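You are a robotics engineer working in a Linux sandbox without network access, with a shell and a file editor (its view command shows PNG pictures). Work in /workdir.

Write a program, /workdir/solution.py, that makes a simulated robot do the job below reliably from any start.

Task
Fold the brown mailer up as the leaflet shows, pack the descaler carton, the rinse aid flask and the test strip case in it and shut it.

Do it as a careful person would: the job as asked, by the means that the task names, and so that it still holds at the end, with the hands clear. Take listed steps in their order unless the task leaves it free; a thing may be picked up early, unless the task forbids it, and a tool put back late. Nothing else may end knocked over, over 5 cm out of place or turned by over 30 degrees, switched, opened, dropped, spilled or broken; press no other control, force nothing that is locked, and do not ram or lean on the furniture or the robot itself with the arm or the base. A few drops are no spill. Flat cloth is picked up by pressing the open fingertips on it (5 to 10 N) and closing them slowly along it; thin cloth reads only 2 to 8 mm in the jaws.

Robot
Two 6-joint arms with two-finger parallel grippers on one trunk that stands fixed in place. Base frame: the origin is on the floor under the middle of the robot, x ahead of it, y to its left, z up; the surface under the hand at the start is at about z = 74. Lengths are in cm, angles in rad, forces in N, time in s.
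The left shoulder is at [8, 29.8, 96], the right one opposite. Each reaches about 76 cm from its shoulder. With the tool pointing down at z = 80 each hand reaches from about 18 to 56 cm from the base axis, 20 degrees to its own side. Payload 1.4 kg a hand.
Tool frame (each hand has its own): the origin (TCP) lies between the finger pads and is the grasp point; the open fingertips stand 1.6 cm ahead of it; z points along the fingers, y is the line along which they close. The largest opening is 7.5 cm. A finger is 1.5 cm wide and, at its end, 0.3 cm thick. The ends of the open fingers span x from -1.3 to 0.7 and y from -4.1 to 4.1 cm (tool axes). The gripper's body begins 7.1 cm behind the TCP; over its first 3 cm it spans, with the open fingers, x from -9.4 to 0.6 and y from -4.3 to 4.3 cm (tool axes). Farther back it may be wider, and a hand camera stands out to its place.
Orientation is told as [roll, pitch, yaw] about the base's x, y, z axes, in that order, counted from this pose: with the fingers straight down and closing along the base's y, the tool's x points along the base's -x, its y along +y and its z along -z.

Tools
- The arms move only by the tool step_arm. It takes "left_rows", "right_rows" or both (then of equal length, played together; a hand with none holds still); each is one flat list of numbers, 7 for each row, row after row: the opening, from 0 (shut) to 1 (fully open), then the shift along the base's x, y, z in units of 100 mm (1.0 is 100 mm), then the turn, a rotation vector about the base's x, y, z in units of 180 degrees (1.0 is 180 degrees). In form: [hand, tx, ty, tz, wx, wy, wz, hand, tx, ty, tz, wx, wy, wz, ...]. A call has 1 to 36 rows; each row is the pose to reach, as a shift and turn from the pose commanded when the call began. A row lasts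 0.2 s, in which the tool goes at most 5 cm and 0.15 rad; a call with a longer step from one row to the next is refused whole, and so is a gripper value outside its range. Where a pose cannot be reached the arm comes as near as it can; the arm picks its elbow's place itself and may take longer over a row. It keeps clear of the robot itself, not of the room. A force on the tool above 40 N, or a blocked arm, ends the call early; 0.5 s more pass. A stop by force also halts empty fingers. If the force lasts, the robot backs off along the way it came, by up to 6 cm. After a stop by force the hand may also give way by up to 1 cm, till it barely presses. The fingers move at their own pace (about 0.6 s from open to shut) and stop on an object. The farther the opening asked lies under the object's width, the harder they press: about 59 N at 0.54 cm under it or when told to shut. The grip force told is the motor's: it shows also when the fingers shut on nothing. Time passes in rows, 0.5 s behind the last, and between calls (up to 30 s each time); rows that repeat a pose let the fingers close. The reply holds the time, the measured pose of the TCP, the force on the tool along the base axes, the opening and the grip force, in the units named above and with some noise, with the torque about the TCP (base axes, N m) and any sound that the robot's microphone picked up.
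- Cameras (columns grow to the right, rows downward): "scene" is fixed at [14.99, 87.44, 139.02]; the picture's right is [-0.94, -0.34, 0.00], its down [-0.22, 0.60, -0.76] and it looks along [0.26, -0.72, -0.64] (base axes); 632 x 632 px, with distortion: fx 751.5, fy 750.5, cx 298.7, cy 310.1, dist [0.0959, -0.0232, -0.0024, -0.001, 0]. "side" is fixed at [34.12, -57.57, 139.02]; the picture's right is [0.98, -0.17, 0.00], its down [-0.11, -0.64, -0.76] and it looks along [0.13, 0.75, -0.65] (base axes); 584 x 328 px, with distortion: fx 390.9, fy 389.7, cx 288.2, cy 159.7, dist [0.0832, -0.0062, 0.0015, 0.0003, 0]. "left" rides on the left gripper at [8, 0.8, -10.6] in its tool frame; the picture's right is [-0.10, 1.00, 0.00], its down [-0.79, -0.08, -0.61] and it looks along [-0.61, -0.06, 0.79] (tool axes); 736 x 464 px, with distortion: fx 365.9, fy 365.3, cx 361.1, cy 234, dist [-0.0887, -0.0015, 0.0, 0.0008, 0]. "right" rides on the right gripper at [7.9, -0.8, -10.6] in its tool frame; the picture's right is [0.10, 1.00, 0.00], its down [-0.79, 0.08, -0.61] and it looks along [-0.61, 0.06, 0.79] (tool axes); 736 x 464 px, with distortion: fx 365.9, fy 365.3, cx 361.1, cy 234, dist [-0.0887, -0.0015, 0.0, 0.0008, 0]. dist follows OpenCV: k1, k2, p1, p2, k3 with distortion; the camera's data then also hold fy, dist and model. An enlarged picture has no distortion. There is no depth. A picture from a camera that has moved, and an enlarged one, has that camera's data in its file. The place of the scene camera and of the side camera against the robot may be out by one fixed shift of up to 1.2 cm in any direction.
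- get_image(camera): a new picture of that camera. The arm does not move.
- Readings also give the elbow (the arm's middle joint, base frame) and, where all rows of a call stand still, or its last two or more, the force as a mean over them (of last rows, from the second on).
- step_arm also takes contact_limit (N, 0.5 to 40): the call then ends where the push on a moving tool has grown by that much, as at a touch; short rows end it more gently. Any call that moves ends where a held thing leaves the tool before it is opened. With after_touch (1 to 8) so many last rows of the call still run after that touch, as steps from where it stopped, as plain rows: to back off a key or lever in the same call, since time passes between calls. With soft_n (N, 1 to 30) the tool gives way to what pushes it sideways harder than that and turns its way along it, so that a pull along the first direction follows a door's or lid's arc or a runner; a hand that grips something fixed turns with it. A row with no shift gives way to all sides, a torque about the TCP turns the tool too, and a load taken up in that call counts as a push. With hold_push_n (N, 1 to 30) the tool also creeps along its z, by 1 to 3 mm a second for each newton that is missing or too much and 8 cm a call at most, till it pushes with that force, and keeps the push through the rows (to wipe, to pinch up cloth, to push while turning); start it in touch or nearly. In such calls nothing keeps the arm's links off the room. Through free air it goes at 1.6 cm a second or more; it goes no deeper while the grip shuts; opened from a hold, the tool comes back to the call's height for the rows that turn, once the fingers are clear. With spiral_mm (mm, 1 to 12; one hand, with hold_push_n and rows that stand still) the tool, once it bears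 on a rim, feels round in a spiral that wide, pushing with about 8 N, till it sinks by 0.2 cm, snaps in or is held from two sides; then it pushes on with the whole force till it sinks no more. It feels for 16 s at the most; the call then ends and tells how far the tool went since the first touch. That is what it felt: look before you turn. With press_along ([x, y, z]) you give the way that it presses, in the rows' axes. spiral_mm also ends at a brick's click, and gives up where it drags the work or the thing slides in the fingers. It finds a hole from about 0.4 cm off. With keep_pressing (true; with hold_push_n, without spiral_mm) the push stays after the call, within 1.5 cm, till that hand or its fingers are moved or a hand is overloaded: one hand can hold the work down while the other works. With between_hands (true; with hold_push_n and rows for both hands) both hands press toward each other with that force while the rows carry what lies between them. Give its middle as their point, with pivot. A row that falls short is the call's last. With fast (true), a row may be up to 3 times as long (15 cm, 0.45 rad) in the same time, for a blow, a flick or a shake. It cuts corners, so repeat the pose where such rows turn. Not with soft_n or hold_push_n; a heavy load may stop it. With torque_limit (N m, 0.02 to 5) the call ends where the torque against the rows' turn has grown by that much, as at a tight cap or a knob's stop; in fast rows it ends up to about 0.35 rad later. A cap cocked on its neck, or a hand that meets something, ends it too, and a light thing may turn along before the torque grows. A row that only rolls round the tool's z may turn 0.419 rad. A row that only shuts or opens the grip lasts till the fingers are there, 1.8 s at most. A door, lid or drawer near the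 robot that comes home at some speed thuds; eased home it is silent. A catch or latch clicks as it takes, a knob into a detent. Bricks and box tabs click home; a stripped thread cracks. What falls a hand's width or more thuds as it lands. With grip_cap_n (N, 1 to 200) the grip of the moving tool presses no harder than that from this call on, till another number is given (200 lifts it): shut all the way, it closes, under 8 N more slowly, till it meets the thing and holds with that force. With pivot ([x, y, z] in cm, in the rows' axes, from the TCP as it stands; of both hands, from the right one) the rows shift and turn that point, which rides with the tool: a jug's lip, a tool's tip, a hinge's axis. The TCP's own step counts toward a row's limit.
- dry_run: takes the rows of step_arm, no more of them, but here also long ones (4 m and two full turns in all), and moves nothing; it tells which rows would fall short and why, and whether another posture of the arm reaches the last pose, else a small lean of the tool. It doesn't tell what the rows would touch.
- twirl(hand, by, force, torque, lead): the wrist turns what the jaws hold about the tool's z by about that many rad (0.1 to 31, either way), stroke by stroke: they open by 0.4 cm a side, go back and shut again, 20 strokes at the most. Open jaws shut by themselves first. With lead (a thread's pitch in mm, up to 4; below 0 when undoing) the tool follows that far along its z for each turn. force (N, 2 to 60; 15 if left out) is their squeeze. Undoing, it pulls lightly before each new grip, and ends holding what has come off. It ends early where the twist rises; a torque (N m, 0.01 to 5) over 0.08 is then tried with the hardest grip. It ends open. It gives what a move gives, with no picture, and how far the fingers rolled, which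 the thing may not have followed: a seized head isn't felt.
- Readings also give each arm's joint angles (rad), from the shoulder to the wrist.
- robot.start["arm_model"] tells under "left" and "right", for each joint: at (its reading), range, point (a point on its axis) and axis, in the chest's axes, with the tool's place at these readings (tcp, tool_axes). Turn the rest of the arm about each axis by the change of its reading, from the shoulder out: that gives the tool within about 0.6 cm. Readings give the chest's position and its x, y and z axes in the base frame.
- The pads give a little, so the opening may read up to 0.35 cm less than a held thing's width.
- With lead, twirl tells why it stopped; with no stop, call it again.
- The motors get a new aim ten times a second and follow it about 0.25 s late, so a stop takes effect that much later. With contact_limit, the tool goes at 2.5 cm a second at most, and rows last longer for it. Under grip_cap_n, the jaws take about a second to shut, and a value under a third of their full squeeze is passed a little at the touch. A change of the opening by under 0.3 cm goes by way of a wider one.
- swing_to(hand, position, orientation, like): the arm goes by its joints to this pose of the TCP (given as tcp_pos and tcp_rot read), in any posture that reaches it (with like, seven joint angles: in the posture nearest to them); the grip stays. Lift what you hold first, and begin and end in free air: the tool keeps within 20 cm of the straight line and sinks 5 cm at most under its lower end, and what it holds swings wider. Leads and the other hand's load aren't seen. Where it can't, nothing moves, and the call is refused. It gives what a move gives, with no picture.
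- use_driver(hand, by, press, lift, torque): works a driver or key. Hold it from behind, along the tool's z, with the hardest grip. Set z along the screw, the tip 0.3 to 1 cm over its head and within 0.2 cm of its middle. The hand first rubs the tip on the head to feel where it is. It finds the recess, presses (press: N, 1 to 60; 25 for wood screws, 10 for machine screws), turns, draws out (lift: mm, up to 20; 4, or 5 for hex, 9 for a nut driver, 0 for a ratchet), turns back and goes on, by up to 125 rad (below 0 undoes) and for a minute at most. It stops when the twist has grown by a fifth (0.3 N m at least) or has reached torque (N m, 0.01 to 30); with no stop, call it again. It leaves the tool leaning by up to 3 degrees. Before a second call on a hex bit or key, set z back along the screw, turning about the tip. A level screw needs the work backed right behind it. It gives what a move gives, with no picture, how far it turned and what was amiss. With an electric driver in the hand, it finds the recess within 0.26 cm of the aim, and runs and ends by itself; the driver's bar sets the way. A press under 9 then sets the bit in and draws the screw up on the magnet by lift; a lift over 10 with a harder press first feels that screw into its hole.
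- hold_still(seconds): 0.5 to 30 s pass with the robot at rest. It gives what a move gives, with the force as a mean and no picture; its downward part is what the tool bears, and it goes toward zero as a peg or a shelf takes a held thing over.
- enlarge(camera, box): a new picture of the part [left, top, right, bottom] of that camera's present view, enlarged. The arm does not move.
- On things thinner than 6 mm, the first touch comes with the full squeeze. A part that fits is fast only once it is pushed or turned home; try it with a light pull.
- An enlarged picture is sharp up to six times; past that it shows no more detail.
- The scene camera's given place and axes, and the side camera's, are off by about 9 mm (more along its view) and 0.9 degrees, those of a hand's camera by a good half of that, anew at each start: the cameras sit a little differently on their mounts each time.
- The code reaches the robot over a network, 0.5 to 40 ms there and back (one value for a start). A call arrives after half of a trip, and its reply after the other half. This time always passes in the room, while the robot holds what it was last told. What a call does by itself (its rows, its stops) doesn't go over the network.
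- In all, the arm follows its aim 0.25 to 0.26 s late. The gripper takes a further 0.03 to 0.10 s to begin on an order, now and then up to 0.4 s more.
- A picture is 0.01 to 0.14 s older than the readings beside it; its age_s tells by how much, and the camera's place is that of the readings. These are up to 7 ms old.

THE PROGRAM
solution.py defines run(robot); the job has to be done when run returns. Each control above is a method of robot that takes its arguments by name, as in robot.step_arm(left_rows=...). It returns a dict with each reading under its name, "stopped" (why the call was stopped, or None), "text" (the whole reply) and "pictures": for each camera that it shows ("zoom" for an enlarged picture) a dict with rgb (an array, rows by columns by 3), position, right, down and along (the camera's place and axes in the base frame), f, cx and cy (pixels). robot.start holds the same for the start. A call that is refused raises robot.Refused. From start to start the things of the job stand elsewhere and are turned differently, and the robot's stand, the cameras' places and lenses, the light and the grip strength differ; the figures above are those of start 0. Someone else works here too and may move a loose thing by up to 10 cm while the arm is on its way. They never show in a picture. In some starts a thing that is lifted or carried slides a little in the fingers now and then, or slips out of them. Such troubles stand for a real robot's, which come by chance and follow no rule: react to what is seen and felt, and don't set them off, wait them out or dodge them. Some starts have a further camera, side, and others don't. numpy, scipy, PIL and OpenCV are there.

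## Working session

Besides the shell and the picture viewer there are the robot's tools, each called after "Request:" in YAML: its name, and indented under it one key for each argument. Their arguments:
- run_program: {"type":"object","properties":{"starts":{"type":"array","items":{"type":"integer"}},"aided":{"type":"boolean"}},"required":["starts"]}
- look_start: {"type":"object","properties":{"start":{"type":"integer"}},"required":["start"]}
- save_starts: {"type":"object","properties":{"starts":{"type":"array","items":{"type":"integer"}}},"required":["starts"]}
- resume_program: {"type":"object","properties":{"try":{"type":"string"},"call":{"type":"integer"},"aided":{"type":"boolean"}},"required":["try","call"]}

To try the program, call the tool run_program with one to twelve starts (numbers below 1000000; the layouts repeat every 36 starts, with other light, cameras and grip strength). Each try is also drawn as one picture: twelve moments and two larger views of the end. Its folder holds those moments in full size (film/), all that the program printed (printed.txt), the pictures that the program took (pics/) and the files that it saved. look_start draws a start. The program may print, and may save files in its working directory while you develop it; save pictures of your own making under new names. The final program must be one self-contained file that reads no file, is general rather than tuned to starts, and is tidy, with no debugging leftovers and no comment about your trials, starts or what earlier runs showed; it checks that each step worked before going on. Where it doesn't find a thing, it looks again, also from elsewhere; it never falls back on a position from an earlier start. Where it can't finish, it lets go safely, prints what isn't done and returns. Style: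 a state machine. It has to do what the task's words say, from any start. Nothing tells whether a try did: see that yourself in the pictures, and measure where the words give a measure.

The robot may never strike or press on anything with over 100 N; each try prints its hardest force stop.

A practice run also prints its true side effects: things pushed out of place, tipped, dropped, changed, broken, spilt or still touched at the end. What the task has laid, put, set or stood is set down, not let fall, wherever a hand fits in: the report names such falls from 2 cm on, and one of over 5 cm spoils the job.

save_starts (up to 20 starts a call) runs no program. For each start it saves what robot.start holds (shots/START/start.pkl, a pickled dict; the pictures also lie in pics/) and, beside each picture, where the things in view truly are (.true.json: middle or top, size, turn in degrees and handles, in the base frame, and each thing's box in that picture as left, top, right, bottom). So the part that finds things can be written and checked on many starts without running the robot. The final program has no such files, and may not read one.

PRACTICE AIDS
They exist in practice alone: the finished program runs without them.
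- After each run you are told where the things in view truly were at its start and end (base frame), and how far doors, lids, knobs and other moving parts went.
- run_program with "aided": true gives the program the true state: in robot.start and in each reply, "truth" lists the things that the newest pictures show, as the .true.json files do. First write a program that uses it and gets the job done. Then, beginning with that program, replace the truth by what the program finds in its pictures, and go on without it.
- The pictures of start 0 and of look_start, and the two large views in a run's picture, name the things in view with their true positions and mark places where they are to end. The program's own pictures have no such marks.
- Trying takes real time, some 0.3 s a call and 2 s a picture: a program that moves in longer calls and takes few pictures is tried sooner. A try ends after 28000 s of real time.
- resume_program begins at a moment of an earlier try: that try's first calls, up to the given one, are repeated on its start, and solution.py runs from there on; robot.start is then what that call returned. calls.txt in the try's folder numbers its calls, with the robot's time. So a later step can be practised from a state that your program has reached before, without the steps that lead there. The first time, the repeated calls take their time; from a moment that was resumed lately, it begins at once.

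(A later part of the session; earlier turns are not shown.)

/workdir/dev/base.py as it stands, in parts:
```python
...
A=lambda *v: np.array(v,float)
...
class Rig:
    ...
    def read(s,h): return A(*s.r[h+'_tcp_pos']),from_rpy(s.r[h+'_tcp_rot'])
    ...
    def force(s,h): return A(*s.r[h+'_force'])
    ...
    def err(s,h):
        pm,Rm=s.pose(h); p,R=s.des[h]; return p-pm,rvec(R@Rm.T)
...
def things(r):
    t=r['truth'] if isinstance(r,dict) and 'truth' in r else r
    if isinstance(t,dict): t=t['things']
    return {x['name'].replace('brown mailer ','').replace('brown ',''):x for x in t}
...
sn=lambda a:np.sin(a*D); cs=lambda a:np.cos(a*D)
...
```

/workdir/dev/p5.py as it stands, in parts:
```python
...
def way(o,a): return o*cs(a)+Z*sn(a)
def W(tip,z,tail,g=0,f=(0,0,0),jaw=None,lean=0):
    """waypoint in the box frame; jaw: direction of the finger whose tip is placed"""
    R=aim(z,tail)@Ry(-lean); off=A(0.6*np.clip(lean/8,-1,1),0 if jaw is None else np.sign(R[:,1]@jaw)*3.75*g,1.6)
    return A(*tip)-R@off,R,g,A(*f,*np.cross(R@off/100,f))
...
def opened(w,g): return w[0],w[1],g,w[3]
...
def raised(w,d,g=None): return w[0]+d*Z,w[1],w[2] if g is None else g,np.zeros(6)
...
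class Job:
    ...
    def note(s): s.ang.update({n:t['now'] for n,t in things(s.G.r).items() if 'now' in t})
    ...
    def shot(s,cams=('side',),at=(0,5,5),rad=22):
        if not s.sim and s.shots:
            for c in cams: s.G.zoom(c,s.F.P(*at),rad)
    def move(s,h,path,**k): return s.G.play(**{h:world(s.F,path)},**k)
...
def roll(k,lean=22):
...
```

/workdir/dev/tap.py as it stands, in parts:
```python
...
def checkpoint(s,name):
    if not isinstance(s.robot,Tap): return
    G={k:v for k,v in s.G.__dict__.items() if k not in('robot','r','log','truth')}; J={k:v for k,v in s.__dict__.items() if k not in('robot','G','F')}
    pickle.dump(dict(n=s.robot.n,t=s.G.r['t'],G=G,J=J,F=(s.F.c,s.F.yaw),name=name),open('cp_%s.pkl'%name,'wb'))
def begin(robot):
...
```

```bash
cd /workdir; for f in dev/e9.py dev/e14.py dev/e15.py dev/e16.py dev/e17.py dev/tap.py dev/mk.py dev/v1.py; do echo "#### $f"; cat $f; done; cat runs/029_start20/printed.txt | tail -40; cat runs/029_start20/calls.txt | tail -30
```

```text
#### dev/e9.py
def front(s):
    s.park('left')
    h,m=s.wedge('front wall',150,[((x,y),0) for x in (3.5,7) for y in (-1,1)]); w=m['back'][-1]; s.move(h,[drawn(w,6,0.6)]); s.let_go(OTHER[h]); s.park(OTHER[h]); s.look(); s.mark('front'); s.shot()
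    grip=clamp(A(4*(1 if h=='right' else -1),-5.39,4.6),-Z,X*(-1 if h=='right' else 1),0)
    s.over(h,drawn(grip,6,0.6)); s.move(h,[drawn(grip,6,0.6),opened(grip,0.6)],free=True); s.move(h,[grip],hold=4); s.mark('gripped',h)
    s.carry(h,grip,(34,0),-90); s.move(h,[opened(grip,0.4)],hold=2); s.move(h,[drawn(grip,6,0.4)]); s.park(h); s.look(); s.mark('placed'); s.shot(); checkpoint(s,'placed')
def wing(s,k,top=168):
    h=HAND[k]; s.pry(h+' lid wing',(h,))
    h,m=s.wedge(h+' lid wing',top,[((-k*x,y),0) for x in (3,6) for y in (15,17.5)],(h,),6); s.move(h,[drawn(m['back'][-1],6,0.6)]); s.let_go(OTHER[h]); s.park(OTHER[h]); s.park(h); s.look(); s.mark('wing'); s.shot()
def crank(s,h,grip,steps):
    C=A(0,12.3,0.15); path=[]
    for w,l,down in steps:
        Mw=0.317*(0.47*w+5)*D; Ml=0.29*(0.47*(w-l)+5)*D; top=A(0,5.39,0.15)+6.91*way(Y,w)
        p,=turned([grip],C,Rx(l),top-C); f=(Mw+Ml)/0.069*way(Y,w+90)-down*way(Y,w)
        path.append(loaded(p,f,np.cross((top-p[0])/100,f)-Ml*X))
    s.move(h,path,step=1)
def back(s):
    s.hold('left',holder((-5.5,-0.2),Y,25,g=0.2)); grip=clamp(A(8.72,16.3,2.0),-Z,Y,25)
    s.over('right',drawn(grip,7,0.6)); s.move('right',[drawn(grip,7,0.6),opened(grip,0.6)],free=True); s.G.settle('right'); s.move('right',[grip],hold=4); s.mark('gripped','right'); checkpoint(s,'wing')
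    for st in ((15,0,0),(30,0,0),(50,0,0),(70,0,2),(90,0,4)):
        crank(s,'right',grip,[st]); s.mark('crank %d'%st[0],'right')
    s.shot(); checkpoint(s,'crank90')
def work(s):
    front(s); wing(s,1); checkpoint(s,'wing1'); back(s)
def run(robot): work(begin(robot))
#### dev/e14.py
def place(s,c,h='left'):
    k=-SIDE[h]; a=s.ang.get('front wall',84); grip=clamp(A(4*k,-5.39,0.15)+4.5*way(-Y,a),-way(-Y,a),-k*X,0)
    s.over(h,drawn(grip,6,0.6)); s.move(h,[drawn(grip,6,0.6),opened(grip,0.6)],free=True); s.move(h,[grip],hold=4); s.mark('gripped',h)
    s.carry(h,grip,c,-90); s.move(h,[opened(grip,0.4)],hold=2); s.move(h,[drawn(grip,7,0.4)]); s.look('all'); s.mark('placed')
def wing(s,k,top=168):
    h=HAND[k]; s.pry(h+' lid wing',(h,))
    h,m=s.wedge(h+' lid wing',top,[((-k*x,y),0) for x in (3,6) for y in (15,17.5)],(h,),6); s.move(h,[drawn(m['back'][-1],6,0.6)]); s.let_go(OTHER[h]); s.park(OTHER[h]); s.park(h); s.look('all'); s.mark('wing'); s.shot()
def crank_at(grip,w,l,down,u=1):
    C=A(0,12.3,0.15); Mw=u*0.38*(0.47*w+5)*D; Ml=u*0.35*(0.47*(w-l)+5)*D; top=A(0,5.39,0.15)+6.91*way(Y,w)
    p,=turned([grip],C,Rx(l),top-C); f=(Mw+Ml)/0.069*way(Y,w+90)-down*way(Y,w)
    return loaded(p,f,np.cross((top-p[0])/100*A(0,1,1),f)-Ml*X)
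def back(s):
    h='right'; s.hold('left',holder((-6,-0.8),Y,22,g=0.2)); grip=clamp(A(8.72,16.3,2.0),-Z,Y,24)
    s.over(h,drawn(grip,7,0.6)); s.move(h,[drawn(grip,7,0.6),opened(grip,0.6)],free=True); s.G.settle(h); s.move(h,[grip],hold=4); s.mark('gripped',h)
    s.move(h,[crank_at(grip,*st) for st in ((15,0,0),(30,0,0),(50,0,0),(70,0,2),(90,0,4))],step=1); s.mark('crank 90',h)
    s.move(h,[crank_at(grip,*st) for st in ((100,2,6),(110,4,9))],step=1); s.mark('crank 110',h); s.let_go('left'); s.park('left'); s.mark('free',h); checkpoint(s,'crank110')
    for st in ((125,7,8),(138,10,6),(150,14,3),(158,18,2)): s.move(h,[crank_at(grip,*st)],step=1); s.mark('crank %d'%st[0],h)
    s.shot(); s.wait(10); s.mark('held',h)
    for w in (140,122,106,92): p=crank_at(grip,w,8+10*(w-90)/68,2+4*(w>100),(w-90)/68); s.move(h,[p],step=1); s.mark('ease %d'%w,h)
    s.move(h,[opened(loaded(p,(0,0,0)),0.5)],hold=2); s.move(h,[drawn(p,7,0.5)]); s.park(h); s.look('all'); s.mark('back'); checkpoint(s,'back')
def ears(s,k):
    h=HAND[k]; s.hold(OTHER[h],holder((-k*20.5,0),Y,0,g=0.5) if 0 else holder((-k*20.5,0),-k*X,-10,g=1)); do_ear(s,k,1); s.look(); do_ear(s,k,-1); s.park(h); s.let_go(OTHER[h]); s.park(OTHER[h]); s.look('all'); s.mark('ears'); s.shot()
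def work(s):
    if s.sim: s.park('left'); s.park('right')
    else: wing(s,-1); place(s,(37,0)); checkpoint(s,'wings'); back(s)
    s.note(); ears(s,1); checkpoint(s,'ears1'); ears(s,-1); checkpoint(s,'ears')

#### dev/e15.py
def side(s,k):
    h=HAND[k]; s.pry(h+' inner wall',(h,)); s.park(h); s.hold(OTHER[h],holder((-5*k,-1),Y,22,tilt=8*k,g=0)); s.look(); checkpoint(s,'h%d'%k); do_side(s,k); s.let_go(OTHER[h]); s.park(OTHER[h]); s.park(h); s.look('all'); s.mark('side'); checkpoint(s,'side%d'%k)
def work(s):
    if s.sim: s.park('left'); s.park('right')
    else: place(s,(38.5,0)); s.park('left')
    side(s,1)
def run(robot): work(begin(robot))
#### dev/e16.py
def prop(s,k,N=14):
    """hand k holds its back ear so that the back wall stands upright"""
    h=HAND[k]; H=A(k*9.49,5.39,0.15)
    def w(wall,g):
        up=way(Y,wall); d=way(Y,wall+90); return W(H+3.4*d+4.4*up,-up,-d,g,lean=22)
    a=s.ang['back wall']; first=w(a,0.4)
    s.over(h,raised(first,7),90); s.move(h,[raised(first,7),first],hold=1,free=True); s.G.settle(h); s.move(h,[w(a,0)],hold=3); s.move(h,[w(91,0),loaded(w(92,0),-N*Z)],hold=1); s.mark('propped',h)
    s.held[h]=dict(leave=[w(90,0),w(88,0.3),w(88,0.3),raised(w(88,0.3),8)])
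def notch(k,t,width,push=0,z=3.9,inward=2):
    o=k*X; p,R,g,_=W(A(k*9.97,-0.4,z),-way(o,90-t),Y,width/7.5,jaw=o,lean=22); f=-push*Z-inward*o
    return p,R,g,A(*f,*np.cross((A(k*9.4,-0.4,7)-p)/100,f))
def finish(s,k):
    h=HAND[k]
    s.move(h,[notch(k,40,3.1,0,4.6)],step=1); s.mark('notch',h)
    for F,z in ((8,4.2),(17,4.0),(26,3.9)): s.move(h,[notch(k,40,3.1,F,z)],step=1,hold=1); s.mark('press %d'%F,h)
    s.wait(4); s.mark('held',h)
    s.move(h,[opened(notch(k,38,2.9,26),2.3/7.5)],kw=dict(grip_cap_n=20),hold=1); s.mark('closing',h)
    for t in (28,18,9,0):
        wd=3.3*sn(t)+0.98*cs(t); s.move(h,[opened(notch(k,t,wd,26,inward=1),(wd-0.8)/7.5)],step=1); s.mark('swing %d'%t,h)
    w=notch(k,0,0.98,26,inward=0); s.move(h,[opened(w,0)],kw=dict(grip_cap_n=200),hold=3); s.mark('shut',h); s.shot(at=(5,0,4),rad=14)
    w=notch(k,0,0.98,0,inward=0); s.move(h,[opened(w,0),opened(w,0.35),opened(w,0.35),raised(w,8,0.35)],hold=1); s.mark('left')
def start_roll(s,k):
    h=HAND[k]; m=roll(k); s.over(h,m['over'][0],88); s.move(h,m['over'],hold=1,free=True); s.G.settle(h); s.move(h,m['meet'],step=0.5,hold=1); s.mark('met',h)
    for part in ('lift','curl','home'): s.move(h,m[part],step=1); s.mark(part,h)
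def work(s):
    s.note(); s.let_go('left'); s.look('all'); prop(s,-1); s.look(); start_roll(s,1); checkpoint(s,'home'); finish(s,1); checkpoint(s,'side1')
def run(robot): work(begin(robot))
#### dev/e17.py
def peek(s,h,at,tail,rad,lean=0):
    R=aim(-Z,s.F.V(*tail))@Ry(-lean); s.G.travel(h,s.F.P(*at)+4*Z+1.5*s.F.V(*tail),R,1); k=s.G.pic(h); u=project(k,s.F.P(*at)); d=366*rad/np.linalg.norm(s.F.P(*at)-k['position'])
    s.robot.enlarge(camera=h,box=[int(u[0]-d),int(u[1]-d*0.7),int(u[0]+d),int(u[1]+d*0.7)])
def work(s):
    s.park('left'); s.park('right')
    peek(s,'right',(9.3,2.6,0.3),Y,2.7,20); peek(s,'right',(24,2.6,0.3),Y,2.7,20); peek(s,'right',(9.3,2.6,0.3),X,2.7,0); peek(s,'right',(17,4,0.3),Y,2.7,20)
def run(robot): work(begin(robot))
#### dev/tap.py
class Tap:
    """dev: counts calls, saves and restores checkpoints"""
    def __init__(s,robot): s._r=robot; s.n=0; s.start=robot.start; s.Refused=robot.Refused
    def __getattr__(s,k):
        f=getattr(s._r,k)
        def call(**kw): s.n+=1; return f(**kw)
        return call
def checkpoint(s,name):
    if not isinstance(s.robot,Tap): return
    G={k:v for k,v in s.G.__dict__.items() if k not in('robot','r','log','truth')}; J={k:v for k,v in s.__dict__.items() if k not in('robot','G','F')}
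    pickle.dump(dict(n=s.robot.n,t=s.G.r['t'],G=G,J=J,F=(s.F.c,s.F.yaw),name=name),open('cp_%s.pkl'%name,'wb'))
def begin(robot):
    import base64
    s=Job(Tap(robot))
    if STATE:
        d=pickle.loads(base64.b64decode(STATE)); s.G.__dict__.update(d['G']); s.__dict__.update(d['J']); s.robot.n+=d['n']; s.F=Frame(*d['F'])
        print('resumed',d['name'],d['t'],s.G.r['t'])
    else: s.G.off={'left':A(-0.49,-0.5,0.67,-0.31,-0.21,-0.12)*D,'right':A(-0.6,-0.52,0.48,-0.13,-0.97,0.41)*D}
    return s
#### dev/mk.py
import sys,glob,base64,pickle
src=''.join(open('/workdir/dev/%s.py'%f).read() for f in sys.argv[1].split()+['tap']); st=''
if len(sys.argv)>2:
    f,=glob.glob('/workdir/runs/%s*/cp_%s.pkl'%(sys.argv[2],sys.argv[3])); b=open(f,'rb').read(); st=base64.b64encode(b).decode(); d=pickle.loads(b)
    print(f.split('/')[-2],'call',d['n'],'t',d['t'],[l for l in open(f.rsplit('/',1)[0]+'/calls.txt') if l.startswith('%d '%d['n'])])
open('/workdir/solution.py','w').write(src+'STATE=%r\n'%st)
#### dev/v1.py
HALF=0.15
def mirrored(p,sx=1,sy=1):
    q=[(sx*x,sy*y) for x,y in p]; return q if sx*sy>0 else q[::-1]
def both(p): return p+mirrored(p,-1)
EAR=[(9.49,5.68),(14.2,5.68),(14.62,6.08),(14.62,10.5),(12.1,11.95),(9.49,12.18)]
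WING=[(8.72,12.57),(9.9,12.7),(11.0,13.1),(12.9,14.6),(14.7,16.85),(14.72,19.9),(8.72,22.05)]
PANELS={'base':(None,(0,0),(0,0),both([(9.82,-5.39),(9.82,5.39)])),
 'front wall':('base',(0,-5.39),(-1,0),both([(9.49,-12.3),(9.49,-5.39)])),
 'back wall':('base',(0,5.39),(1,0),both([(9.49,5.39),(9.49,12.3)])),
 'lid':('back wall',(0,12.3),(1,0),both([(8.72,12.3),(8.72,22.76)])),
 'tuck flap':('lid',(0,22.76),(1,0),both([(8.35,22.76),(8.35,26.6),(7.6,28.3),(5.9,29.0)]))}
for nm,k in (('right',1),('left',-1)):
    PANELS[nm+' front ear']=('front wall',(k*9.49,0),(0,-k),mirrored(EAR,k,-1))
    PANELS[nm+' back ear']=('back wall',(k*9.49,0),(0,-k),mirrored(EAR,k))
    PANELS[nm+' lid wing']=('lid',(k*8.72,0),(0,-k),mirrored(WING,k))
    PANELS[nm+' outer wall']=('base',(k*9.82,0),(0,-k),mirrored([(9.82,-5.5),(16.73,-5.5),(16.73,5.5),(9.82,5.5)],k))
    PANELS[nm+' wall top']=(nm+' outer wall',(k*16.73,0),(0,-k),mirrored([(16.73,-5.13),(17.41,-5.13),(17.41,5.13),(16.73,5.13)],k))
    PANELS[nm+' inner wall']=(nm+' wall top',(k*17.41,0),(0,-k),mirrored([(17.41,-5.13),(24.3,-4.82),(24.3,4.82),(17.41,5.13)],k))
NAMES=list(PANELS)
def edge_points(gap=0.45):
    out=[]
    def add(i,poly,skip):
        for a,b in zip(poly,poly[1:]+poly[:1]):
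            a,b=A(*a),A(*b); L=np.linalg.norm(b-a); t=(b-a)/L; n=max(1,int(L/gap))
            for u in (np.arange(n)+0.5)/n:
                p=a+(b-a)*u
                if not skip(p,A(t[1],-t[0])): out.append((i,*p,t[1],-t[0]))
    polys=[np.array(v[3],np.float32) for v in PANELS.values()]
    for i,(n,v) in enumerate(PANELS.items()):
        kin=[j for j,m in enumerate(NAMES) if m==v[0] or PANELS[m][0]==n]
        add(i,v[3],lambda p,o:any(cv2.pointPolygonTest(polys[j],tuple(p+0.05*o),False)>0 for j in kin) or (n=='front wall' and abs(p[0])<1.2) or ('inner' in n and abs(o[0])>0.9 and 1.5<abs(p[1])<4.1))
    for sx in (1,-1):
        for sy in (1,-1): add(0,mirrored([(9.1,1.7),(9.1,3.95),(9.55,3.95),(9.55,1.7)],sx,sy),lambda p,o:False)
    out=np.array(out); return out[:,0].astype(int),out[:,1:3],out[:,3:5]
E_PANEL,E_AT,E_OUT=edge_points()
def panel_frames(angle):
    R=np.empty((len(NAMES),3,3)); t=np.empty((len(NAMES),3)); R[0]=np.eye(3); t[0]=(0,0,HALF)
    for i,n in enumerate(NAMES[1:],1):
        par,pv,ax,_=PANELS[n]; j=NAMES.index(par); pv=A(*pv,0); Q=cv2.Rodrigues(A(*ax,0)*angle[i]*D)[0]
        R[i]=R[j]@Q; t[i]=t[j]+R[j]@(pv-Q@pv)
    return R,t
def features(rgb):
    c=np.log(cv2.GaussianBlur(rgb.astype(np.float32),(0,0),0.7)+12)
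    return np.dstack([c.mean(2),c[...,0]-c[...,2],c[...,0]-c[...,1]])
def remap(F,uv):
    uv=np.nan_to_num(uv,nan=-99).astype(np.float32); return cv2.remap(F,uv[...,0],uv[...,1],cv2.INTER_LINEAR)
def moved(k,x,about):
    Q=rot(x[3:6]*D); return dict(k,position=about+Q@(k['position']-about)+x[:3],right=Q@k['right'],down=Q@k['down'],along=Q@k['along'])
def in_frame(k,F):
    return dict(k,position=F.R.T@(k['position']-F.c),**{a:F.R.T@k[a] for a in ('right','down','along')})
def rim(k,angle):
    R,t=panel_frames(angle); Re=R[E_PANEL]; P=np.einsum('nij,nj->ni',Re[:,:,:2],E_AT)+t[E_PANEL]
    P=P+Re[:,:,2]*HALF*np.sign(np.einsum('ni,ni->n',k['position']-P,Re[:,:,2]))[:,None]
    O=np.einsum('nij,nj->ni',Re[:,:,:2],E_OUT); T=np.cross(O,Re[:,:,2])
    uv=project(k,P); d=project(k,P+0.05*T)-uv; n=np.c_[d[:,1],-d[:,0]]/np.linalg.norm(d,axis=1)[:,None]
    n*=np.sign(((project(k,P+0.05*O)-uv)*n).sum(1))[:,None]
    return P,uv,n
def search(Fe,uv,n,w):
    s=np.arange(-w-3,w+4); pr=remap(Fe,uv[:,None]+n[:,None]*s[None,:,None])
    inside=pr[:,:-6]; g=pr[:,4:-2]-pr[:,2:-4]
    card=(inside[...,1]>0.2)&(inside[...,1]<0.75)&(inside[...,2]<0.33)&(pr[:,6:,0]>0)
    e=np.hypot(np.minimum(g[...,0],0),2.0*np.minimum(g[...,1],0)+0*g[...,2])+2*np.maximum(g[...,2],0)
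    return s[3:-3],e*card
def fit_camera(k,angle,log=False):
    Fe=features(k['rgb']); about=k['position']+15*k['along']; x=np.zeros(6)
    P,uv,n=rim(k,angle); ok=np.isfinite(n[:,0]); s,e=search(Fe,uv[ok],n[ok],60); e=cv2.GaussianBlur(cv2.dilate(np.minimum(e,0.3),np.ones((1,5))),(0,0),2.0,sigmaY=0.01)
    c=uv[ok]-(k['cx'],k['cy']); J=np.array([((project(moved(k,d,about),P[ok])-uv[ok])*n[ok]).sum(1) for d in np.r_[[np.r_[k['right'],0,0,0]],[np.r_[k['down'],0,0,0]],[np.r_[0,0,0,0,0,1.]],[np.r_[k['along'],0,0,0]]]*0.1]).T*10
    J=np.nan_to_num(J); g=np.stack(np.meshgrid(np.arange(-2,2.1,.2),np.arange(-2,2.1,.2),np.arange(-6,6.1,1),[-.6,0,.6]),-1).reshape(-1,4)
    idx=np.clip(np.rint(g@J.T).astype(int)+60,0,120); b=g[e[np.arange(len(e)),idx].sum(1).argmax()]
    x[:3]=b[0]*k['right']+b[1]*k['down']+b[3]*k['along']; x[5]=b[2]
    for w in (14,10,7,5,4,3,3):
        kk=moved(k,x,about); P,uv,n=rim(kk,angle); ok=np.isfinite(n[:,0]); P,uv,n=P[ok],uv[ok],n[ok]
        s,e=search(Fe,uv,n,w); i=np.clip((np.minimum(e,0.35)*np.exp(-(s/w)**2)+0.05*e).argmax(1),1,2*w-1); r=np.arange(len(e)); a,b,c=e[r,i-1],e[r,i],e[r,i+1]
        d=s[i]+np.clip(0.5*(a-c)/np.minimum(a-2*b+c,-1e-6),-1,1); ok=b>0.12; P,uv,n,d=P[ok],uv[ok],n[ok],d[ok]
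        J=np.array([((project(moved(k,x+0.02*u,about),P)-uv)*n).sum(1)/0.02 for u in np.eye(6)]).T; J=np.nan_to_num(J); dx=np.zeros(6); L=np.diag(1/A(1,1,1,3,3,3)**2)
        for it in range(5):
            W=1/(1+((d-J@dx)/(w/(2+it/2)))**2)**2; dx=np.linalg.solve(J.T@(J*W[:,None])+L,J.T@(W*d)-L@x)
        x=x+dx
    res=d-J@dx; return moved(k,x,about),x,(abs(res)<1.5).sum(),len(res),np.median(abs(res))
resumed h1 486.6 486.6
propped   t500 [38.4, -0.3, 74.2] y-87.0 t0 BW=91 FW=84 LBE=87 LFE=90 LLW=101 L=-85 RBE=88 | e [ 0.22  0.58 -0.09] w [ 1. -0.  0.] F [ 0. -1. 15.] g 0.22 55.7
met       t508 [38.4, -0.3, 74.2] y-87.0 t0 BW=91 FW=84 LBE=87 LFE=90 LLW=101 RIW=12 | e [ 0.33  0.15 -0.4 ] w [ 0. -1. -0.] F [ 5.  2. -1.] g 0.0 38.6
lift      t511 [38.4, -0.2, 74.2] y-87.0 t0 BW=91 LBE=87 LFE=90 LLW=101 RBE=88 RFE=90 RIW=46 ROW=24 RWT=15 | e [ 0.09  0.11 -0.47] w [-0. -1. -1.] F [2. 3. 0.] g 0.0 38.0
curl      t514 [38.4, -0.2, 74.1] y-88.0 t0 BW=91 LBE=87 LFE=90 LLW=101 RBE=90 RFE=90 RIW=52 ROW=90 RWT=38 | e [-0.05  0.35  0.08] w [ 1. -0. -1.] F [ 2. -1.  3.] g 7.48 0.0
home      t515 [38.4, -0.2, 74.1] y-88.0 t0 BW=91 LBE=87 LFE=90 LLW=101 RBE=90 RFE=90 RIW=47 ROW=90 RWT=45 | e [-0.05  0.19 -0.13] w [-0. -0. -0.] F [ 1. -1. -0.] g 4.48 0.5
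notch     t516 [38.3, -0.1, 74.1] y-88.0 t0 LBE=88 LFE=90 LLW=101 RBE=90 RFE=90 RIW=48 RLW=92 ROW=90 RWT=48 | e [ 0.35 -0.3  -0.91] w [-0. -1. -1.] F [ 2. -1.  5.] g 3.12 2.6
press 8   t517 [38.3, -0.1, 74.1] y-88.0 t0 BW=91 LBE=88 LFE=90 LLW=101 RBE=90 RFE=90 RIW=57 ROW=90 RWT=61 | e [ 0.22 -0.26 -0.37] w [-0. -2. -1.] F [ 1. -0. 10.] g 3.17 2.8
press 17  t518 [38.3, -0.1, 74.1] y-88.0 t0 BW=91 LBE=88 LFE=90 LLW=101 RBE=90 RFE=90 RIW=73 ROW=90 RWT=67 | e [0.09 0.32 0.61] w [ 1. -1. -1.] F [-3.  3. 12.] g 3.15 6.1
  !! 520.1 stopped in row 4 (right hand): the held thing left the tool; the commanded pose is now the measured one
press 26  t520 [38.3, -0.1, 74.1] y-88.0 t0 BW=91 LBE=88 LFE=90 LLW=101 RBE=89 RFE=89 RIW=58 ROW=87 RWT=78 | e [0. 0. 0.] w [0. 0. 0.] F [-1. -0.  2.] g 4.44 0.9
held      t525 [38.4, -0.4, 74.2] y-88.0 t0 BW=91 LBE=87 LFE=90 LLW=101 RBE=89 RFE=89 RIW=82 ROW=88 RWT=66 | e [ 0.07 -0.05 -0.11] w [-1.  0. -0.] F [-2.  0.  0.] g 3.17 11.6
closing   t527 [38.4, -0.4, 74.2] y-88.0 t0 BW=91 LBE=87 LFE=90 LLW=101 RBE=89 RFE=89 RIW=80 ROW=88 RWT=70 | e [-0.32  0.8   1.22] w [ 1.  3. -1.] F [-3.  1. 17.] g 3.0 15.5
swing 28  t528 [38.4, -0.4, 74.2] y-88.0 t0 BW=91 LBE=87 LFE=90 LLW=101 RBE=89 RFE=89 RIW=75 ROW=89 RWT=85 | e [-0.34  0.9   1.36] w [ 1.  2. -1.] F [-4.  3. 14.] g 2.5 14.3
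swing 18  t529 [38.3, -0.4, 74.2] y-88.0 t0 BW=91 LBE=87 LFE=90 LLW=101 RBE=90 RFE=89 RIW=75 ROW=89 RWT=90 | e [-0.17  0.94  1.45] w [ 2.  1. -1.] F [-2.  2. 16.] g 2.05 11.7
swing 9   t530 [38.3, -0.4, 74.2] y-88.0 t0 BW=91 LBE=87 LFE=90 LLW=101 RBE=90 RFE=89 RIW=75 ROW=89 RWT=90 | e [0.05 1.05 1.43] w [ 3. -1. -1.] F [ 0.  1. 20.] g 1.98 16.4
swing 0   t531 [38.3, -0.4, 74.2] y-88.0 t0 FW=84 LBE=87 LFE=90 LLW=101 RBE=90 RFE=89 RIW=76 ROW=89 RWT=89 | e [0.4  0.84 1.34] w [ 3. -2.  0.] F [ 1.  1. 21.] g 2.04 19.3
shut      t532 [38.1, -0.4, 74.2] y-88.0 t0 BW=91 LBE=87 LFE=90 LLW=101 RBE=90 RFE=90 RIW=112 ROW=90 RWT=68 | e [-0.07  1.41  2.21] w [ 4. -0.  1.] F [-1.  2. 17.] g 0.82 55.1
left      t536 [38.5, -0.7, 74.2] y-86.0 t0 BW=91 LBE=86 LFE=90 LLW=101 RBE=89 RFE=89 RIW=61 ROW=51 RWT=49
249 491.8 s step_arm
250 493.4 s step_arm
251 494.3 s step_arm
252 495.2 s step_arm
253 496.1 s step_arm
254 497.0 s step_arm
255 498.4 s step_arm
256 500.5 s step_arm
257 502.4 s step_arm
258 504.3 s step_arm
259 505.2 s step_arm
260 506.1 s step_arm
261 507.5 s step_arm
262 510.6 s step_arm
263 513.7 s step_arm
264 514.6 s step_arm
265 515.6 s step_arm
266 516.7 s step_arm
267 518.0 s step_arm
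268 520.1 s step_arm
269 524.6 s hold_still
270 526.9 s step_arm
271 528.1 s step_arm
272 529.1 s step_arm
273 530.0 s step_arm
274 530.9 s step_arm
275 532.2 s step_arm
276 532.3 s get_image
277 532.3 s enlarge
278 535.8 s step_arm
```

View /workdir/runs/029_start20/film.png

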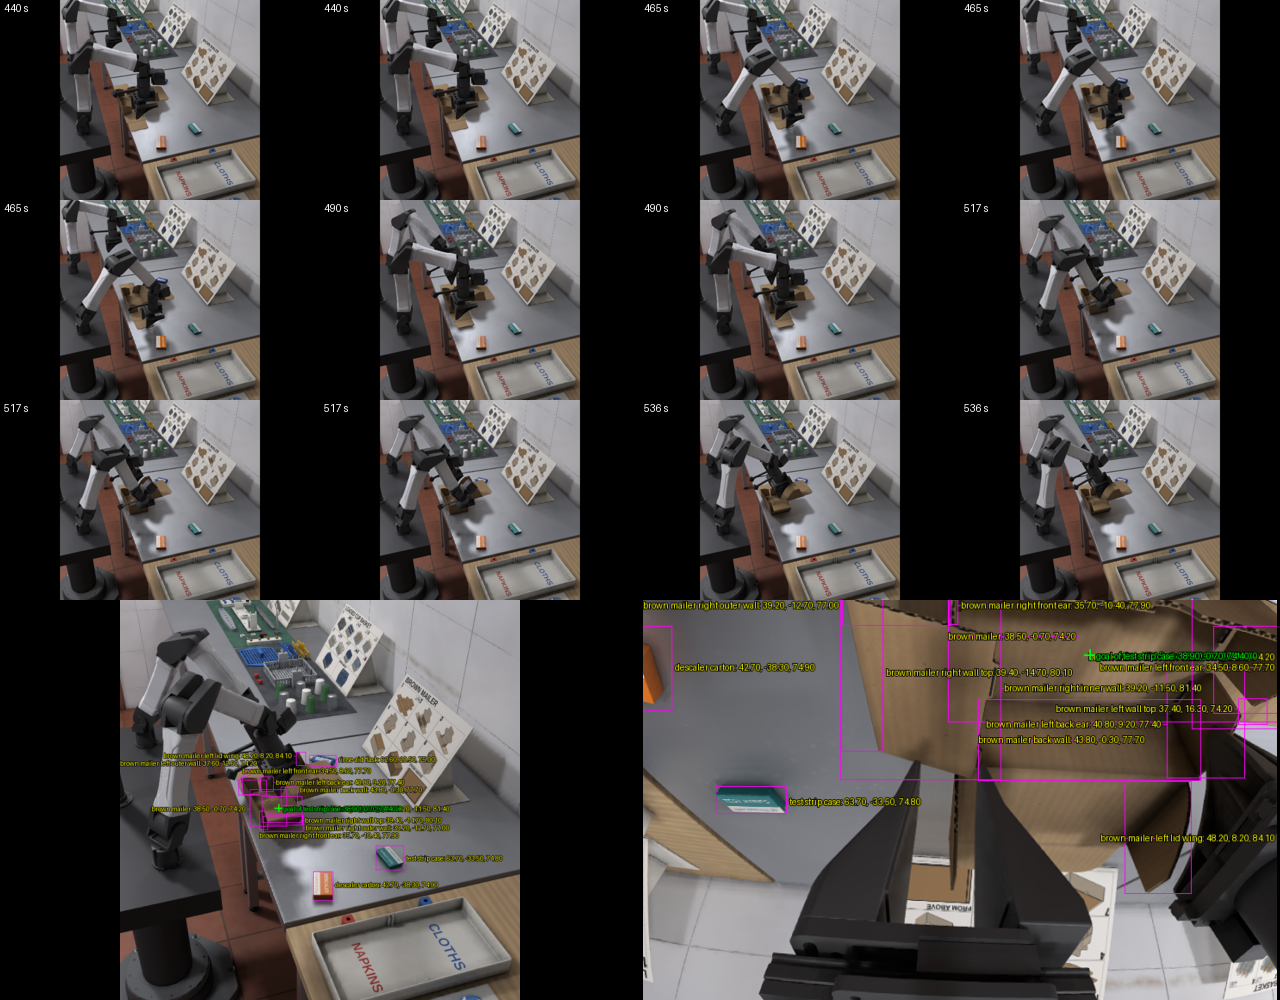

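```bash
cd /workdir
cat > dev/e18.py <<'E'
def fine(s,tag,h):
    s.note(); a=s.ang; n=h+' '; O,T,I=a[n+'outer wall'],a[n+'wall top'],a[n+'inner wall']
    x=9.82+6.91*cs(O)+0.68*cs(O+T)+7.06*cs(O+T+I); z=0.15+6.91*sn(O)+0.68*sn(O+T)+7.06*sn(O+T+I); r=s.G.r
    print('%-9s t%.0f O%.1f T%.1f I%.1f tab x%.2f z%.2f'%(tag,r['t'],O,T,I,x,z),'BW',a['back wall'],'FW',a['front wall'],'e',s.F.R.T@s.G.err(h)[0],'F',np.round(s.F.R.T@s.G.force(h)),'g',r[h+'_gripper_width'],r[h+'_gripper_force'])
def straddle(k,width,z,t=0,f=(0,0,0),x=9.97):
    return W(A(k*x,-0.4,z),-way(k*X,90-t),Y,width/7.5,f,k*X,22)
def work(s):
    k=1; h='right'; m=roll(k); s.note(); print({k:v for k,v in things(s.G.r)['right inner wall'].items()})
    for w in m['down'][:3]: s.move(h,[w],step=1); fine(s,'down',h)
    s.move(h,[straddle(k,3.4,2.0)],step=1,hold=1); fine(s,'deep',h); checkpoint(s,'deep')
    for wd in (2.9,2.4,1.9,1.5): s.move(h,[straddle(k,wd,2.0)],hold=2); fine(s,'w%.1f'%wd,h)
    for cap in (8,12,16,20,26): s.move(h,[opened(straddle(k,1.0,2.0),0)],hold=4,kw=dict(grip_cap_n=cap)); fine(s,'cap%d'%cap,h)
    s.shot(at=(5,0,4),rad=12)
    for wd in (1.2,1.6,2.0,3.0): s.move(h,[straddle(k,wd,2.0,x=9.5+wd/2)],hold=3,kw=dict(grip_cap_n=200)); fine(s,'w%.1f'%wd,h)
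    s.move(h,[raised(straddle(k,3,2.0,x=11),9)],hold=3); fine(s,'left',h); checkpoint(s,'side1')
def run(robot): work(begin(robot))
E
sim/run dev/mk.py "base p5 e18" 029 home
```

```text
029_start20 call 264 t 514.6 ['264 514.6 s step_arm\n']
```

Request:
resume_program:
  try: "029_start20"
  call: 264
  aided: true

```text
start 20: the program ran to its end; ended at 539 s after 20 calls; force stops 0; side effects: kit box left back ear is still touched; picture: runs/032_start20/film.png
truly, at the start (base frame, cm): brown mailer middle [41.6, -2.1, 74.1], turned -83.0 degrees; descaler carton middle [42.7, -38.3, 74.9], turned -108.0 degrees; brown mailer inside top [42.0, -2.0, 74.3], turned -83.0 degrees; rinse aid flask middle [62.6, 20.5, 75.0], turned 138.0 degrees; test strip case middle [63.7, -33.5, 74.8], turned 97.0 degrees; brown mailer right front ear middle [34.5, -15.0, 74.1], turned to -0.0 degrees (shut 90.0, open 0.0); brown mailer front wall middle [32.9, -3.2, 74.1], turned to -0.0 degrees (shut 90.0, open 0.0); brown mailer right outer wall middle [43.3, -15.3, 74.1], turned to -0.0 degrees (shut 90.0, open 0.0); brown mailer right wall top middle [43.7, -19.0, 74.1], turned to 0.0 degrees (shut 90.0, open 0.0); brown mailer right inner wall middle [44.2, -22.7, 74.1], turned to 0.0 degrees (shut 90.0, open 0.0); brown mailer right back ear middle [51.7, -12.8, 74.1], turned to 0.0 degrees (shut 90.0, open 0.0); brown mailer left inner wall middle [39.1, 18.6, 74.1], turned to 0.0 degrees (shut 90.0, open 0.0); cream pot middle [63.3, 61.0, 77.1], turned 90.0 degrees; brown mailer left front ear middle [31.5, 8.6, 74.1], turned to -0.0 degrees (shut 90.0, open 0.0); brown mailer back wall middle [50.4, -1.0, 74.1], turned to -0.0 degrees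 (shut 90.0, open 0.0); brown mailer left wall top middle [39.5, 14.9, 74.1], turned to 0.0 degrees (shut 90.0, open 0.0)
truly, at the end (base frame, cm): brown mailer middle [38.5, -0.2, 74.2], turned -87.0 degrees; descaler carton middle [42.7, -38.3, 74.9], turned -108.0 degrees; brown mailer inside top [38.9, -0.2, 74.3], turned -87.0 degrees; rinse aid flask middle [62.6, 20.5, 75.0], turned 138.0 degrees; test strip case middle [63.7, -33.5, 74.8], turned 97.0 degrees; brown mailer left back ear middle [41.0, 9.5, 77.4], turned to 86.7 degrees (shut 90.0, open 0.0); brown mailer right inner wall middle [39.0, -11.3, 81.6], turned to 71.6 degrees (shut 90.0, open 0.0); brown mailer left front ear middle [34.7, 9.1, 77.7], turned to 90.4 degrees (shut 90.0, open 0.0); brown mailer left outer wall middle [37.9, 13.1, 74.2], turned to 0.2 degrees (shut 90.0, open 0.0); brown mailer right wall top middle [39.2, -14.4, 79.9], turned to 32.6 degrees (shut 90.0, open 0.0); brown mailer left lid wing middle [48.2, 8.5, 84.1], turned to 100.6 degrees (shut 90.0, open 0.0); brown mailer right front ear middle [35.6, -9.9, 77.7], turned to 88.8 degrees (shut 90.0, open 0.0); brown mailer left wall top middle [37.7, 16.8, 74.2], turned to -0.2 degrees (shut 90.0, open 0.0); brown mailer right back ear middle [41.9, -9.6, 77.4], turned to 88.6 degrees (shut 90.0, open 0.0); brown mailer right outer wall middle [39.1, -12.2, 76.9], turned to 51.5 degrees (shut 90.0, open 0.0); brown mailer back wall middle [43.8, 0.0, 77.6], turned to 91.4 degrees (shut 90.0, open 0.0)
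truly, parts that move: brown mailer right front ear turns from 90 (shut) to 0 (open) degrees: -0 at the start, -0 to 90.5 on the way, 88.8 at the end; brown mailer front wall turns from 90 (shut) to 0 (open) degrees: -0 at the start, -0 to 83.7 on the way, 83.7 at the end; brown mailer right outer wall turns from 90 (shut) to 0 (open) degrees: -0 at the start, -0 to 90.4 on the way, 51.5 at the end; brown mailer right wall top turns from 90 (shut) to 0 (open) degrees: 0 at the start, -0.7 to 64.2 on the way, 32.6 at the end; brown mailer right inner wall turns from 90 (shut) to 0 (open) degrees: 0 at the start, 0 to 120.1 on the way, 71.6 at the end; brown mailer right back ear turns from 90 (shut) to 0 (open) degrees: 0 at the start, 0 to 90.1 on the way, 88.6 at the end; brown mailer left inner wall turns from 90 (shut) to 0 (open) degrees: 0 at the start, 0 to 0.3 on the way, 0.3 at the end; brown mailer left front ear turns from 90 (shut) to 0 (open) degrees: -0 at the start, -0 to 90.5 on the way, 90.4 at the end
resumed home 514.6 514.6
{'name': 'brown mailer right inner wall', 'centre': [38.6, -6.1, 81.4], 'handles': [[38.5, -3.5, 81.4]], 'moves': 'turns', 'axis': [-1.0, -0.04, 0.0], 'pivot': [38.7, -9.5, 81.5], 'now': 46.7, 'shut_open': [90.0, 0.0]}
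down      t516 O90.3 T58.6 I58.6 tab x2.94 z4.15 BW 91.3 FW 83.7 e [-0.15  0.18  0.21] F [ 1. -3.  3.] g 3.89 0.8
down      t517 O90.4 T63.5 I74.8 tab x4.50 z2.06 BW 91.2 FW 83.7 e [-0.19  0.13 -0.08] F [ 2. -2.  6.] g 3.01 1.3
down      t518 O90.3 T64.2 I92.5 tab x6.41 z0.85 BW 91.2 FW 83.7 e [-0.03  0.16 -0.06] F [ 2. -3.  3.] g 2.25 1.4
deep      t520 O88.4 T60.4 I95.9 tab x6.41 z1.03 BW 91.2 FW 83.7 e [ 0.17 -0.11 -0.24] F [ 2. -3.  2.] g 3.38 0.3
w2.9      t521 O89.2 T60.1 I100.2 tab x6.86 z0.79 BW 91.2 FW 83.7 e [ 0.08 -0.31 -0.25] F [-2.  1.  1.] g 2.91 0.5
w2.4      t522 O90.0 T59.4 I104.8 tab x7.31 z0.61 BW 91.2 FW 83.7 e [ 0.1  -0.43 -0.23] F [-3.  4.  0.] g 2.47 0.7
w1.9      t523 O90.1 T59.2 I110.6 tab x7.99 z0.46 BW 91.2 FW 83.7 e [ 0.13 -0.42 -0.21] F [-2.  3. -1.] g 1.89 1.5
w1.5      t524 O90.0 T59.0 I114.4 tab x8.43 z0.40 BW 91.3 FW 83.7 e [ 0.13 -0.43 -0.19] F [-3.  4. -1.] g 1.51 0.6
cap8      t526 O90.4 T59.5 I120.1 tab x9.18 z0.34 BW 91.3 FW 83.7 e [ 0.17 -0.41 -0.2 ] F [-3.  3.  0.] g 0.9 11.9
cap12     t527 O90.4 T59.5 I120.0 tab x9.17 z0.34 BW 91.3 FW 83.7 e [ 0.17 -0.42 -0.19] F [-3.  2.  0.] g 0.9 12.0
cap16     t529 O90.4 T59.6 I120.0 tab x9.18 z0.34 BW 91.3 FW 83.7 e [ 0.19 -0.41 -0.19] F [-2.  3.  0.] g 0.9 11.9
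cap20     t530 O90.4 T59.6 I120.0 tab x9.18 z0.34 BW 91.3 FW 83.7 e [ 0.17 -0.42 -0.19] F [-3.  2. -1.] g 0.86 20.6
cap26     t532 O90.4 T59.6 I120.0 tab x9.18 z0.34 BW 91.3 FW 83.7 e [ 0.12 -0.45 -0.19] F [-3.  2.  0.] g 0.85 27.2
w1.2      t533 O90.3 T56.6 I120.0 tab x8.83 z0.38 BW 91.3 FW 83.7 e [ 0.25 -0.41 -0.19] F [-2.  3. -2.] g 1.18 1.1
w1.6      t534 O90.1 T55.9 I117.6 tab x8.46 z0.42 BW 91.3 FW 83.7 e [ 0.31 -0.38 -0.22] F [-3.  3. -2.] g 1.57 0.4
w2.0      t536 O90.0 T55.4 I116.0 tab x8.20 z0.47 BW 91.3 FW 83.7 e [ 0.31 -0.38 -0.22] F [-3.  2. -2.] g 2.0 1.1
w3.0      t538 O89.7 T53.7 I112.5 tab x7.59 z0.62 BW 91.3 FW 83.7 e [ 0.31 -0.38 -0.22] F [-3.  2. -2.] g 2.99 0.6
left      t539 O51.5 T32.6 I71.6 tab x7.76 z9.14 BW 91.4 FW 83.7 e [-0.14  0.13 -0.3 ] F [-0. -1. -1.] g 3.0 0.0
```

```bash
cd /workdir
python3 - <<'E'
s=open('/workdir/dev/e18.py').read()
open('/workdir/dev/f1.py','w').write(s[:s.index('def work')])
E
cat > dev/e19.py <<'E'
def work(s):
    k=1; h='right'; m=roll(k); s.note()
    for w in m['down'][:3]: s.move(h,[w],step=1)
    fine(s,'down',h)
    for cap in (10,20):
        s.move(h,[straddle(k,1.5,4.6)],step=1,hold=1,kw=dict(grip_cap_n=200)); fine(s,'high',h)
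        s.move(h,[opened(straddle(k,1.0,4.6),0)],hold=4,kw=dict(grip_cap_n=cap)); fine(s,'cap%d'%cap,h)
        for F,z in ((8,4.4),(16,4.0),(22,3.4),(26,2.6),(30,2.0)): s.move(h,[opened(straddle(k,1.0,z,f=(0,0,-F*(0.6+cap/50))),0)],step=0.5,hold=1); fine(s,'push%d'%F,h)
        s.move(h,[opened(straddle(k,1.0,2.0),0)]); s.move(h,[straddle(k,1.5,2.0)],hold=3,kw=dict(grip_cap_n=200)); fine(s,'open',h)
    s.move(h,[straddle(k,3,2.0,x=11),raised(straddle(k,3,2.0,x=11),9)],hold=3); fine(s,'left',h); checkpoint(s,'side1')
def run(robot): work(begin(robot))
E
sim/run dev/mk.py "base p5 f1 e19" 029 home
```

```text
029_start20 call 264 t 514.6 ['264 514.6 s step_arm\n']
```

Request:
resume_program:
  try: "029_start20"
  call: 264
  aided: true

```text
start 20: the program ran to its end; ended at 544 s after 22 calls; force stops 1, the hardest at 41 N; side effects: kit box left back ear is still touched; picture: runs/033_start20/film.png
truly, at the start (base frame, cm): brown mailer middle [41.6, -2.1, 74.1], turned -83.0 degrees; descaler carton middle [42.7, -38.3, 74.9], turned -108.0 degrees; brown mailer inside top [42.0, -2.0, 74.3], turned -83.0 degrees; rinse aid flask middle [62.6, 20.5, 75.0], turned 138.0 degrees; test strip case middle [63.7, -33.5, 74.8], turned 97.0 degrees; brown mailer right front ear middle [34.5, -15.0, 74.1], turned to -0.0 degrees (shut 90.0, open 0.0); brown mailer front wall middle [32.9, -3.2, 74.1], turned to -0.0 degrees (shut 90.0, open 0.0); brown mailer right outer wall middle [43.3, -15.3, 74.1], turned to -0.0 degrees (shut 90.0, open 0.0); brown mailer right wall top middle [43.7, -19.0, 74.1], turned to 0.0 degrees (shut 90.0, open 0.0); brown mailer right inner wall middle [44.2, -22.7, 74.1], turned to 0.0 degrees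 (shut 90.0, open 0.0); brown mailer right back ear middle [51.7, -12.8, 74.1], turned to 0.0 degrees (shut 90.0, open 0.0); brown mailer left inner wall middle [39.1, 18.6, 74.1], turned to 0.0 degrees (shut 90.0, open 0.0); cream pot middle [63.3, 61.0, 77.1], turned 90.0 degrees; brown mailer left front ear middle [31.5, 8.6, 74.1], turned to -0.0 degrees (shut 90.0, open 0.0); brown mailer back wall middle [50.4, -1.0, 74.1], turned to -0.0 degrees (shut 90.0, open 0.0); brown mailer left wall top middle [39.5, 14.9, 74.1], turned to 0.0 degrees (shut 90.0, open 0.0)
truly, at the end (base frame, cm): brown mailer middle [38.7, -0.5, 74.2], turned -86.0 degrees; descaler carton middle [42.7, -38.3, 74.9], turned -108.0 degrees; brown mailer inside top [39.1, -0.5, 74.4], turned -86.0 degrees; rinse aid flask middle [62.6, 20.5, 75.0], turned 138.0 degrees; test strip case middle [63.7, -33.5, 74.8], turned 97.0 degrees; brown mailer left back ear middle [41.0, 9.3, 77.4], turned to 85.9 degrees (shut 90.0, open 0.0); brown mailer right inner wall middle [39.5, -11.4, 81.7], turned to 71.9 degrees (shut 90.0, open 0.0); brown mailer left front ear middle [34.7, 8.7, 77.7], turned to 90.4 degrees (shut 90.0, open 0.0); brown mailer left outer wall middle [37.8, 12.7, 74.2], turned to 0.7 degrees (shut 90.0, open 0.0); brown mailer right wall top middle [39.7, -14.6, 80.1], turned to 34.6 degrees (shut 90.0, open 0.0); brown mailer right front ear middle [36.0, -10.2, 77.9], turned to 88.6 degrees (shut 90.0, open 0.0); brown mailer left lid wing middle [48.3, 8.5, 84.1], turned to 100.6 degrees (shut 90.0, open 0.0); brown mailer right outer wall middle [39.5, -12.5, 77.1], turned to 51.6 degrees (shut 90.0, open 0.0); brown mailer left wall top middle [37.5, 16.5, 74.2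], turned to -0.2 degrees (shut 90.0, open 0.0); brown mailer right back ear middle [42.3, -9.8, 77.6], turned to 88.6 degrees (shut 90.0, open 0.0); brown mailer back wall middle [44.0, -0.1, 77.7], turned to 91.1 degrees (shut 90.0, open 0.0)
truly, parts that move: brown mailer right front ear turns from 90 (shut) to 0 (open) degrees: -0 at the start, -0 to 90.5 on the way, 88.6 at the end; brown mailer front wall turns from 90 (shut) to 0 (open) degrees: -0 at the start, -0 to -0 on the way, -0 at the end; brown mailer right outer wall turns from 90 (shut) to 0 (open) degrees: -0 at the start, -0 to 90.4 on the way, 51.6 at the end; brown mailer right wall top turns from 90 (shut) to 0 (open) degrees: 0 at the start, 0 to 62.5 on the way, 34.6 at the end; brown mailer right inner wall turns from 90 (shut) to 0 (open) degrees: 0 at the start, 0 to 122.3 on the way, 71.9 at the end; brown mailer right back ear turns from 90 (shut) to 0 (open) degrees: 0 at the start, 0 to 90 on the way, 88.6 at the end; brown mailer left inner wall turns from 90 (shut) to 0 (open) degrees: 0 at the start, 0 to 0 on the way, 0 at the end; brown mailer left front ear turns from 90 (shut) to 0 (open) degrees: -0 at the start, -0 to 90.4 on the way, 90.4 at the end
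resumed home 514.6 514.6
down      t519 O89.6 T60.1 I98.7 tab x6.68 z0.84 BW 91.2 FW 83.7 e [-0.2   0.25  0.2 ] F [ 1. -3.  2.] g 2.34 6.8
high      t520 O89.7 T57.5 I112.5 tab x8.02 z0.48 BW 91.2 FW 83.7 e [0.24 0.24 0.26] F [ 0. -3. -1.] g 1.5 1.5
cap10     t521 O90.4 T59.1 I120.3 tab x9.16 z0.35 BW 91.3 FW 83.7 e [0.09 0.01 0.18] F [-1.  2.  0.] g 0.9 12.0
push8     t522 O90.4 T59.8 I119.8 tab x9.18 z0.34 BW 91.3 FW 83.7 e [0.07 0.1  0.13] F [-1. -1. 10.] g 0.89 10.6
push16    t524 O90.4 T60.4 I119.2 tab x9.18 z0.33 BW 91.3 FW 83.7 e [0.13 0.18 0.06] F [-0. -1. 15.] g 0.9 12.4
push22    t525 O90.3 T62.5 I117.2 tab x9.18 z0.31 BW 91.2 FW 83.7 e [0.09 0.37 1.09] F [-1.  2. 13.] g 0.94 10.5
push26    t526 O90.3 T62.4 I117.4 tab x9.19 z0.31 BW 91.2 FW 83.7 e [0.02 0.58 1.59] F [-2.  2. 13.] g 0.96 10.4
push30    t527 O90.3 T62.5 I117.2 tab x9.18 z0.31 BW 91.2 FW 83.7 e [-0.    0.75  1.75] F [-3.  1. 16.] g 0.91 9.2
open      t530 O90.3 T59.7 I118.2 tab x8.97 z0.34 BW 91.2 FW 83.7 e [-0.07  0.44  1.26] F [ 1. -0. -1.] g 1.55 0.1
high      t532 O89.9 T50.4 I118.1 tab x7.89 z0.58 BW 91.3 FW 83.7 e [0.15 0.14 0.2 ] F [-1.  0. -3.] g 1.53 1.7
cap20     t533 O90.4 T56.1 I122.3 tab x9.06 z0.38 BW 91.3 FW 83.7 e [0.01 0.11 0.18] F [-2.  2. -3.] g 0.87 16.2
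push8     t535 O90.4 T58.0 I121.5 tab x9.18 z0.36 BW 91.3 FW 83.7 e [0.02 0.22 0.28] F [ 0. -0.  9.] g 0.83 37.4
push16    t536 O90.4 T58.4 I121.1 tab x9.18 z0.35 BW 91.3 FW 83.7 e [-0.01  0.33  0.01] F [ 0. -3. 22.] g 0.83 37.4
push22    t537 O90.4 T58.9 I120.7 tab x9.19 z0.35 BW 91.3 FW 83.7 e [-0.2   0.68 -0.05] F [ 1. -3. 27.] g 0.83 38.0
push26    t538 O90.4 T59.4 I120.2 tab x9.18 z0.34 BW 91.3 FW 83.7 e [-0.21  0.76 -0.74] F [ 0. -4. 35.] g 0.83 37.8
  !! 539.4 stopped in row 3 (right hand): the force on the tool passed its limit at 41 N (the readings are from after the stop); the commanded pose is now the measured one
push30    t539 O90.4 T59.8 I119.8 tab x9.18 z0.34 BW 91.3 FW 83.7 e [0. 0. 0.] F [ 1. -3.  8.] g 0.83 37.9
open      t542 O90.3 T57.3 I119.6 tab x8.86 z0.37 BW 91.2 FW 83.7 e [-0.3   0.27  0.77] F [-1. -0.  1.] g 1.51 0.6
left      t544 O51.6 T34.6 I71.9 tab x7.61 z8.88 BW 91.1 FW 83.7 e [-0.34  0.59  0.26] F [-0. -1. -1.] g 3.02 0.0
```

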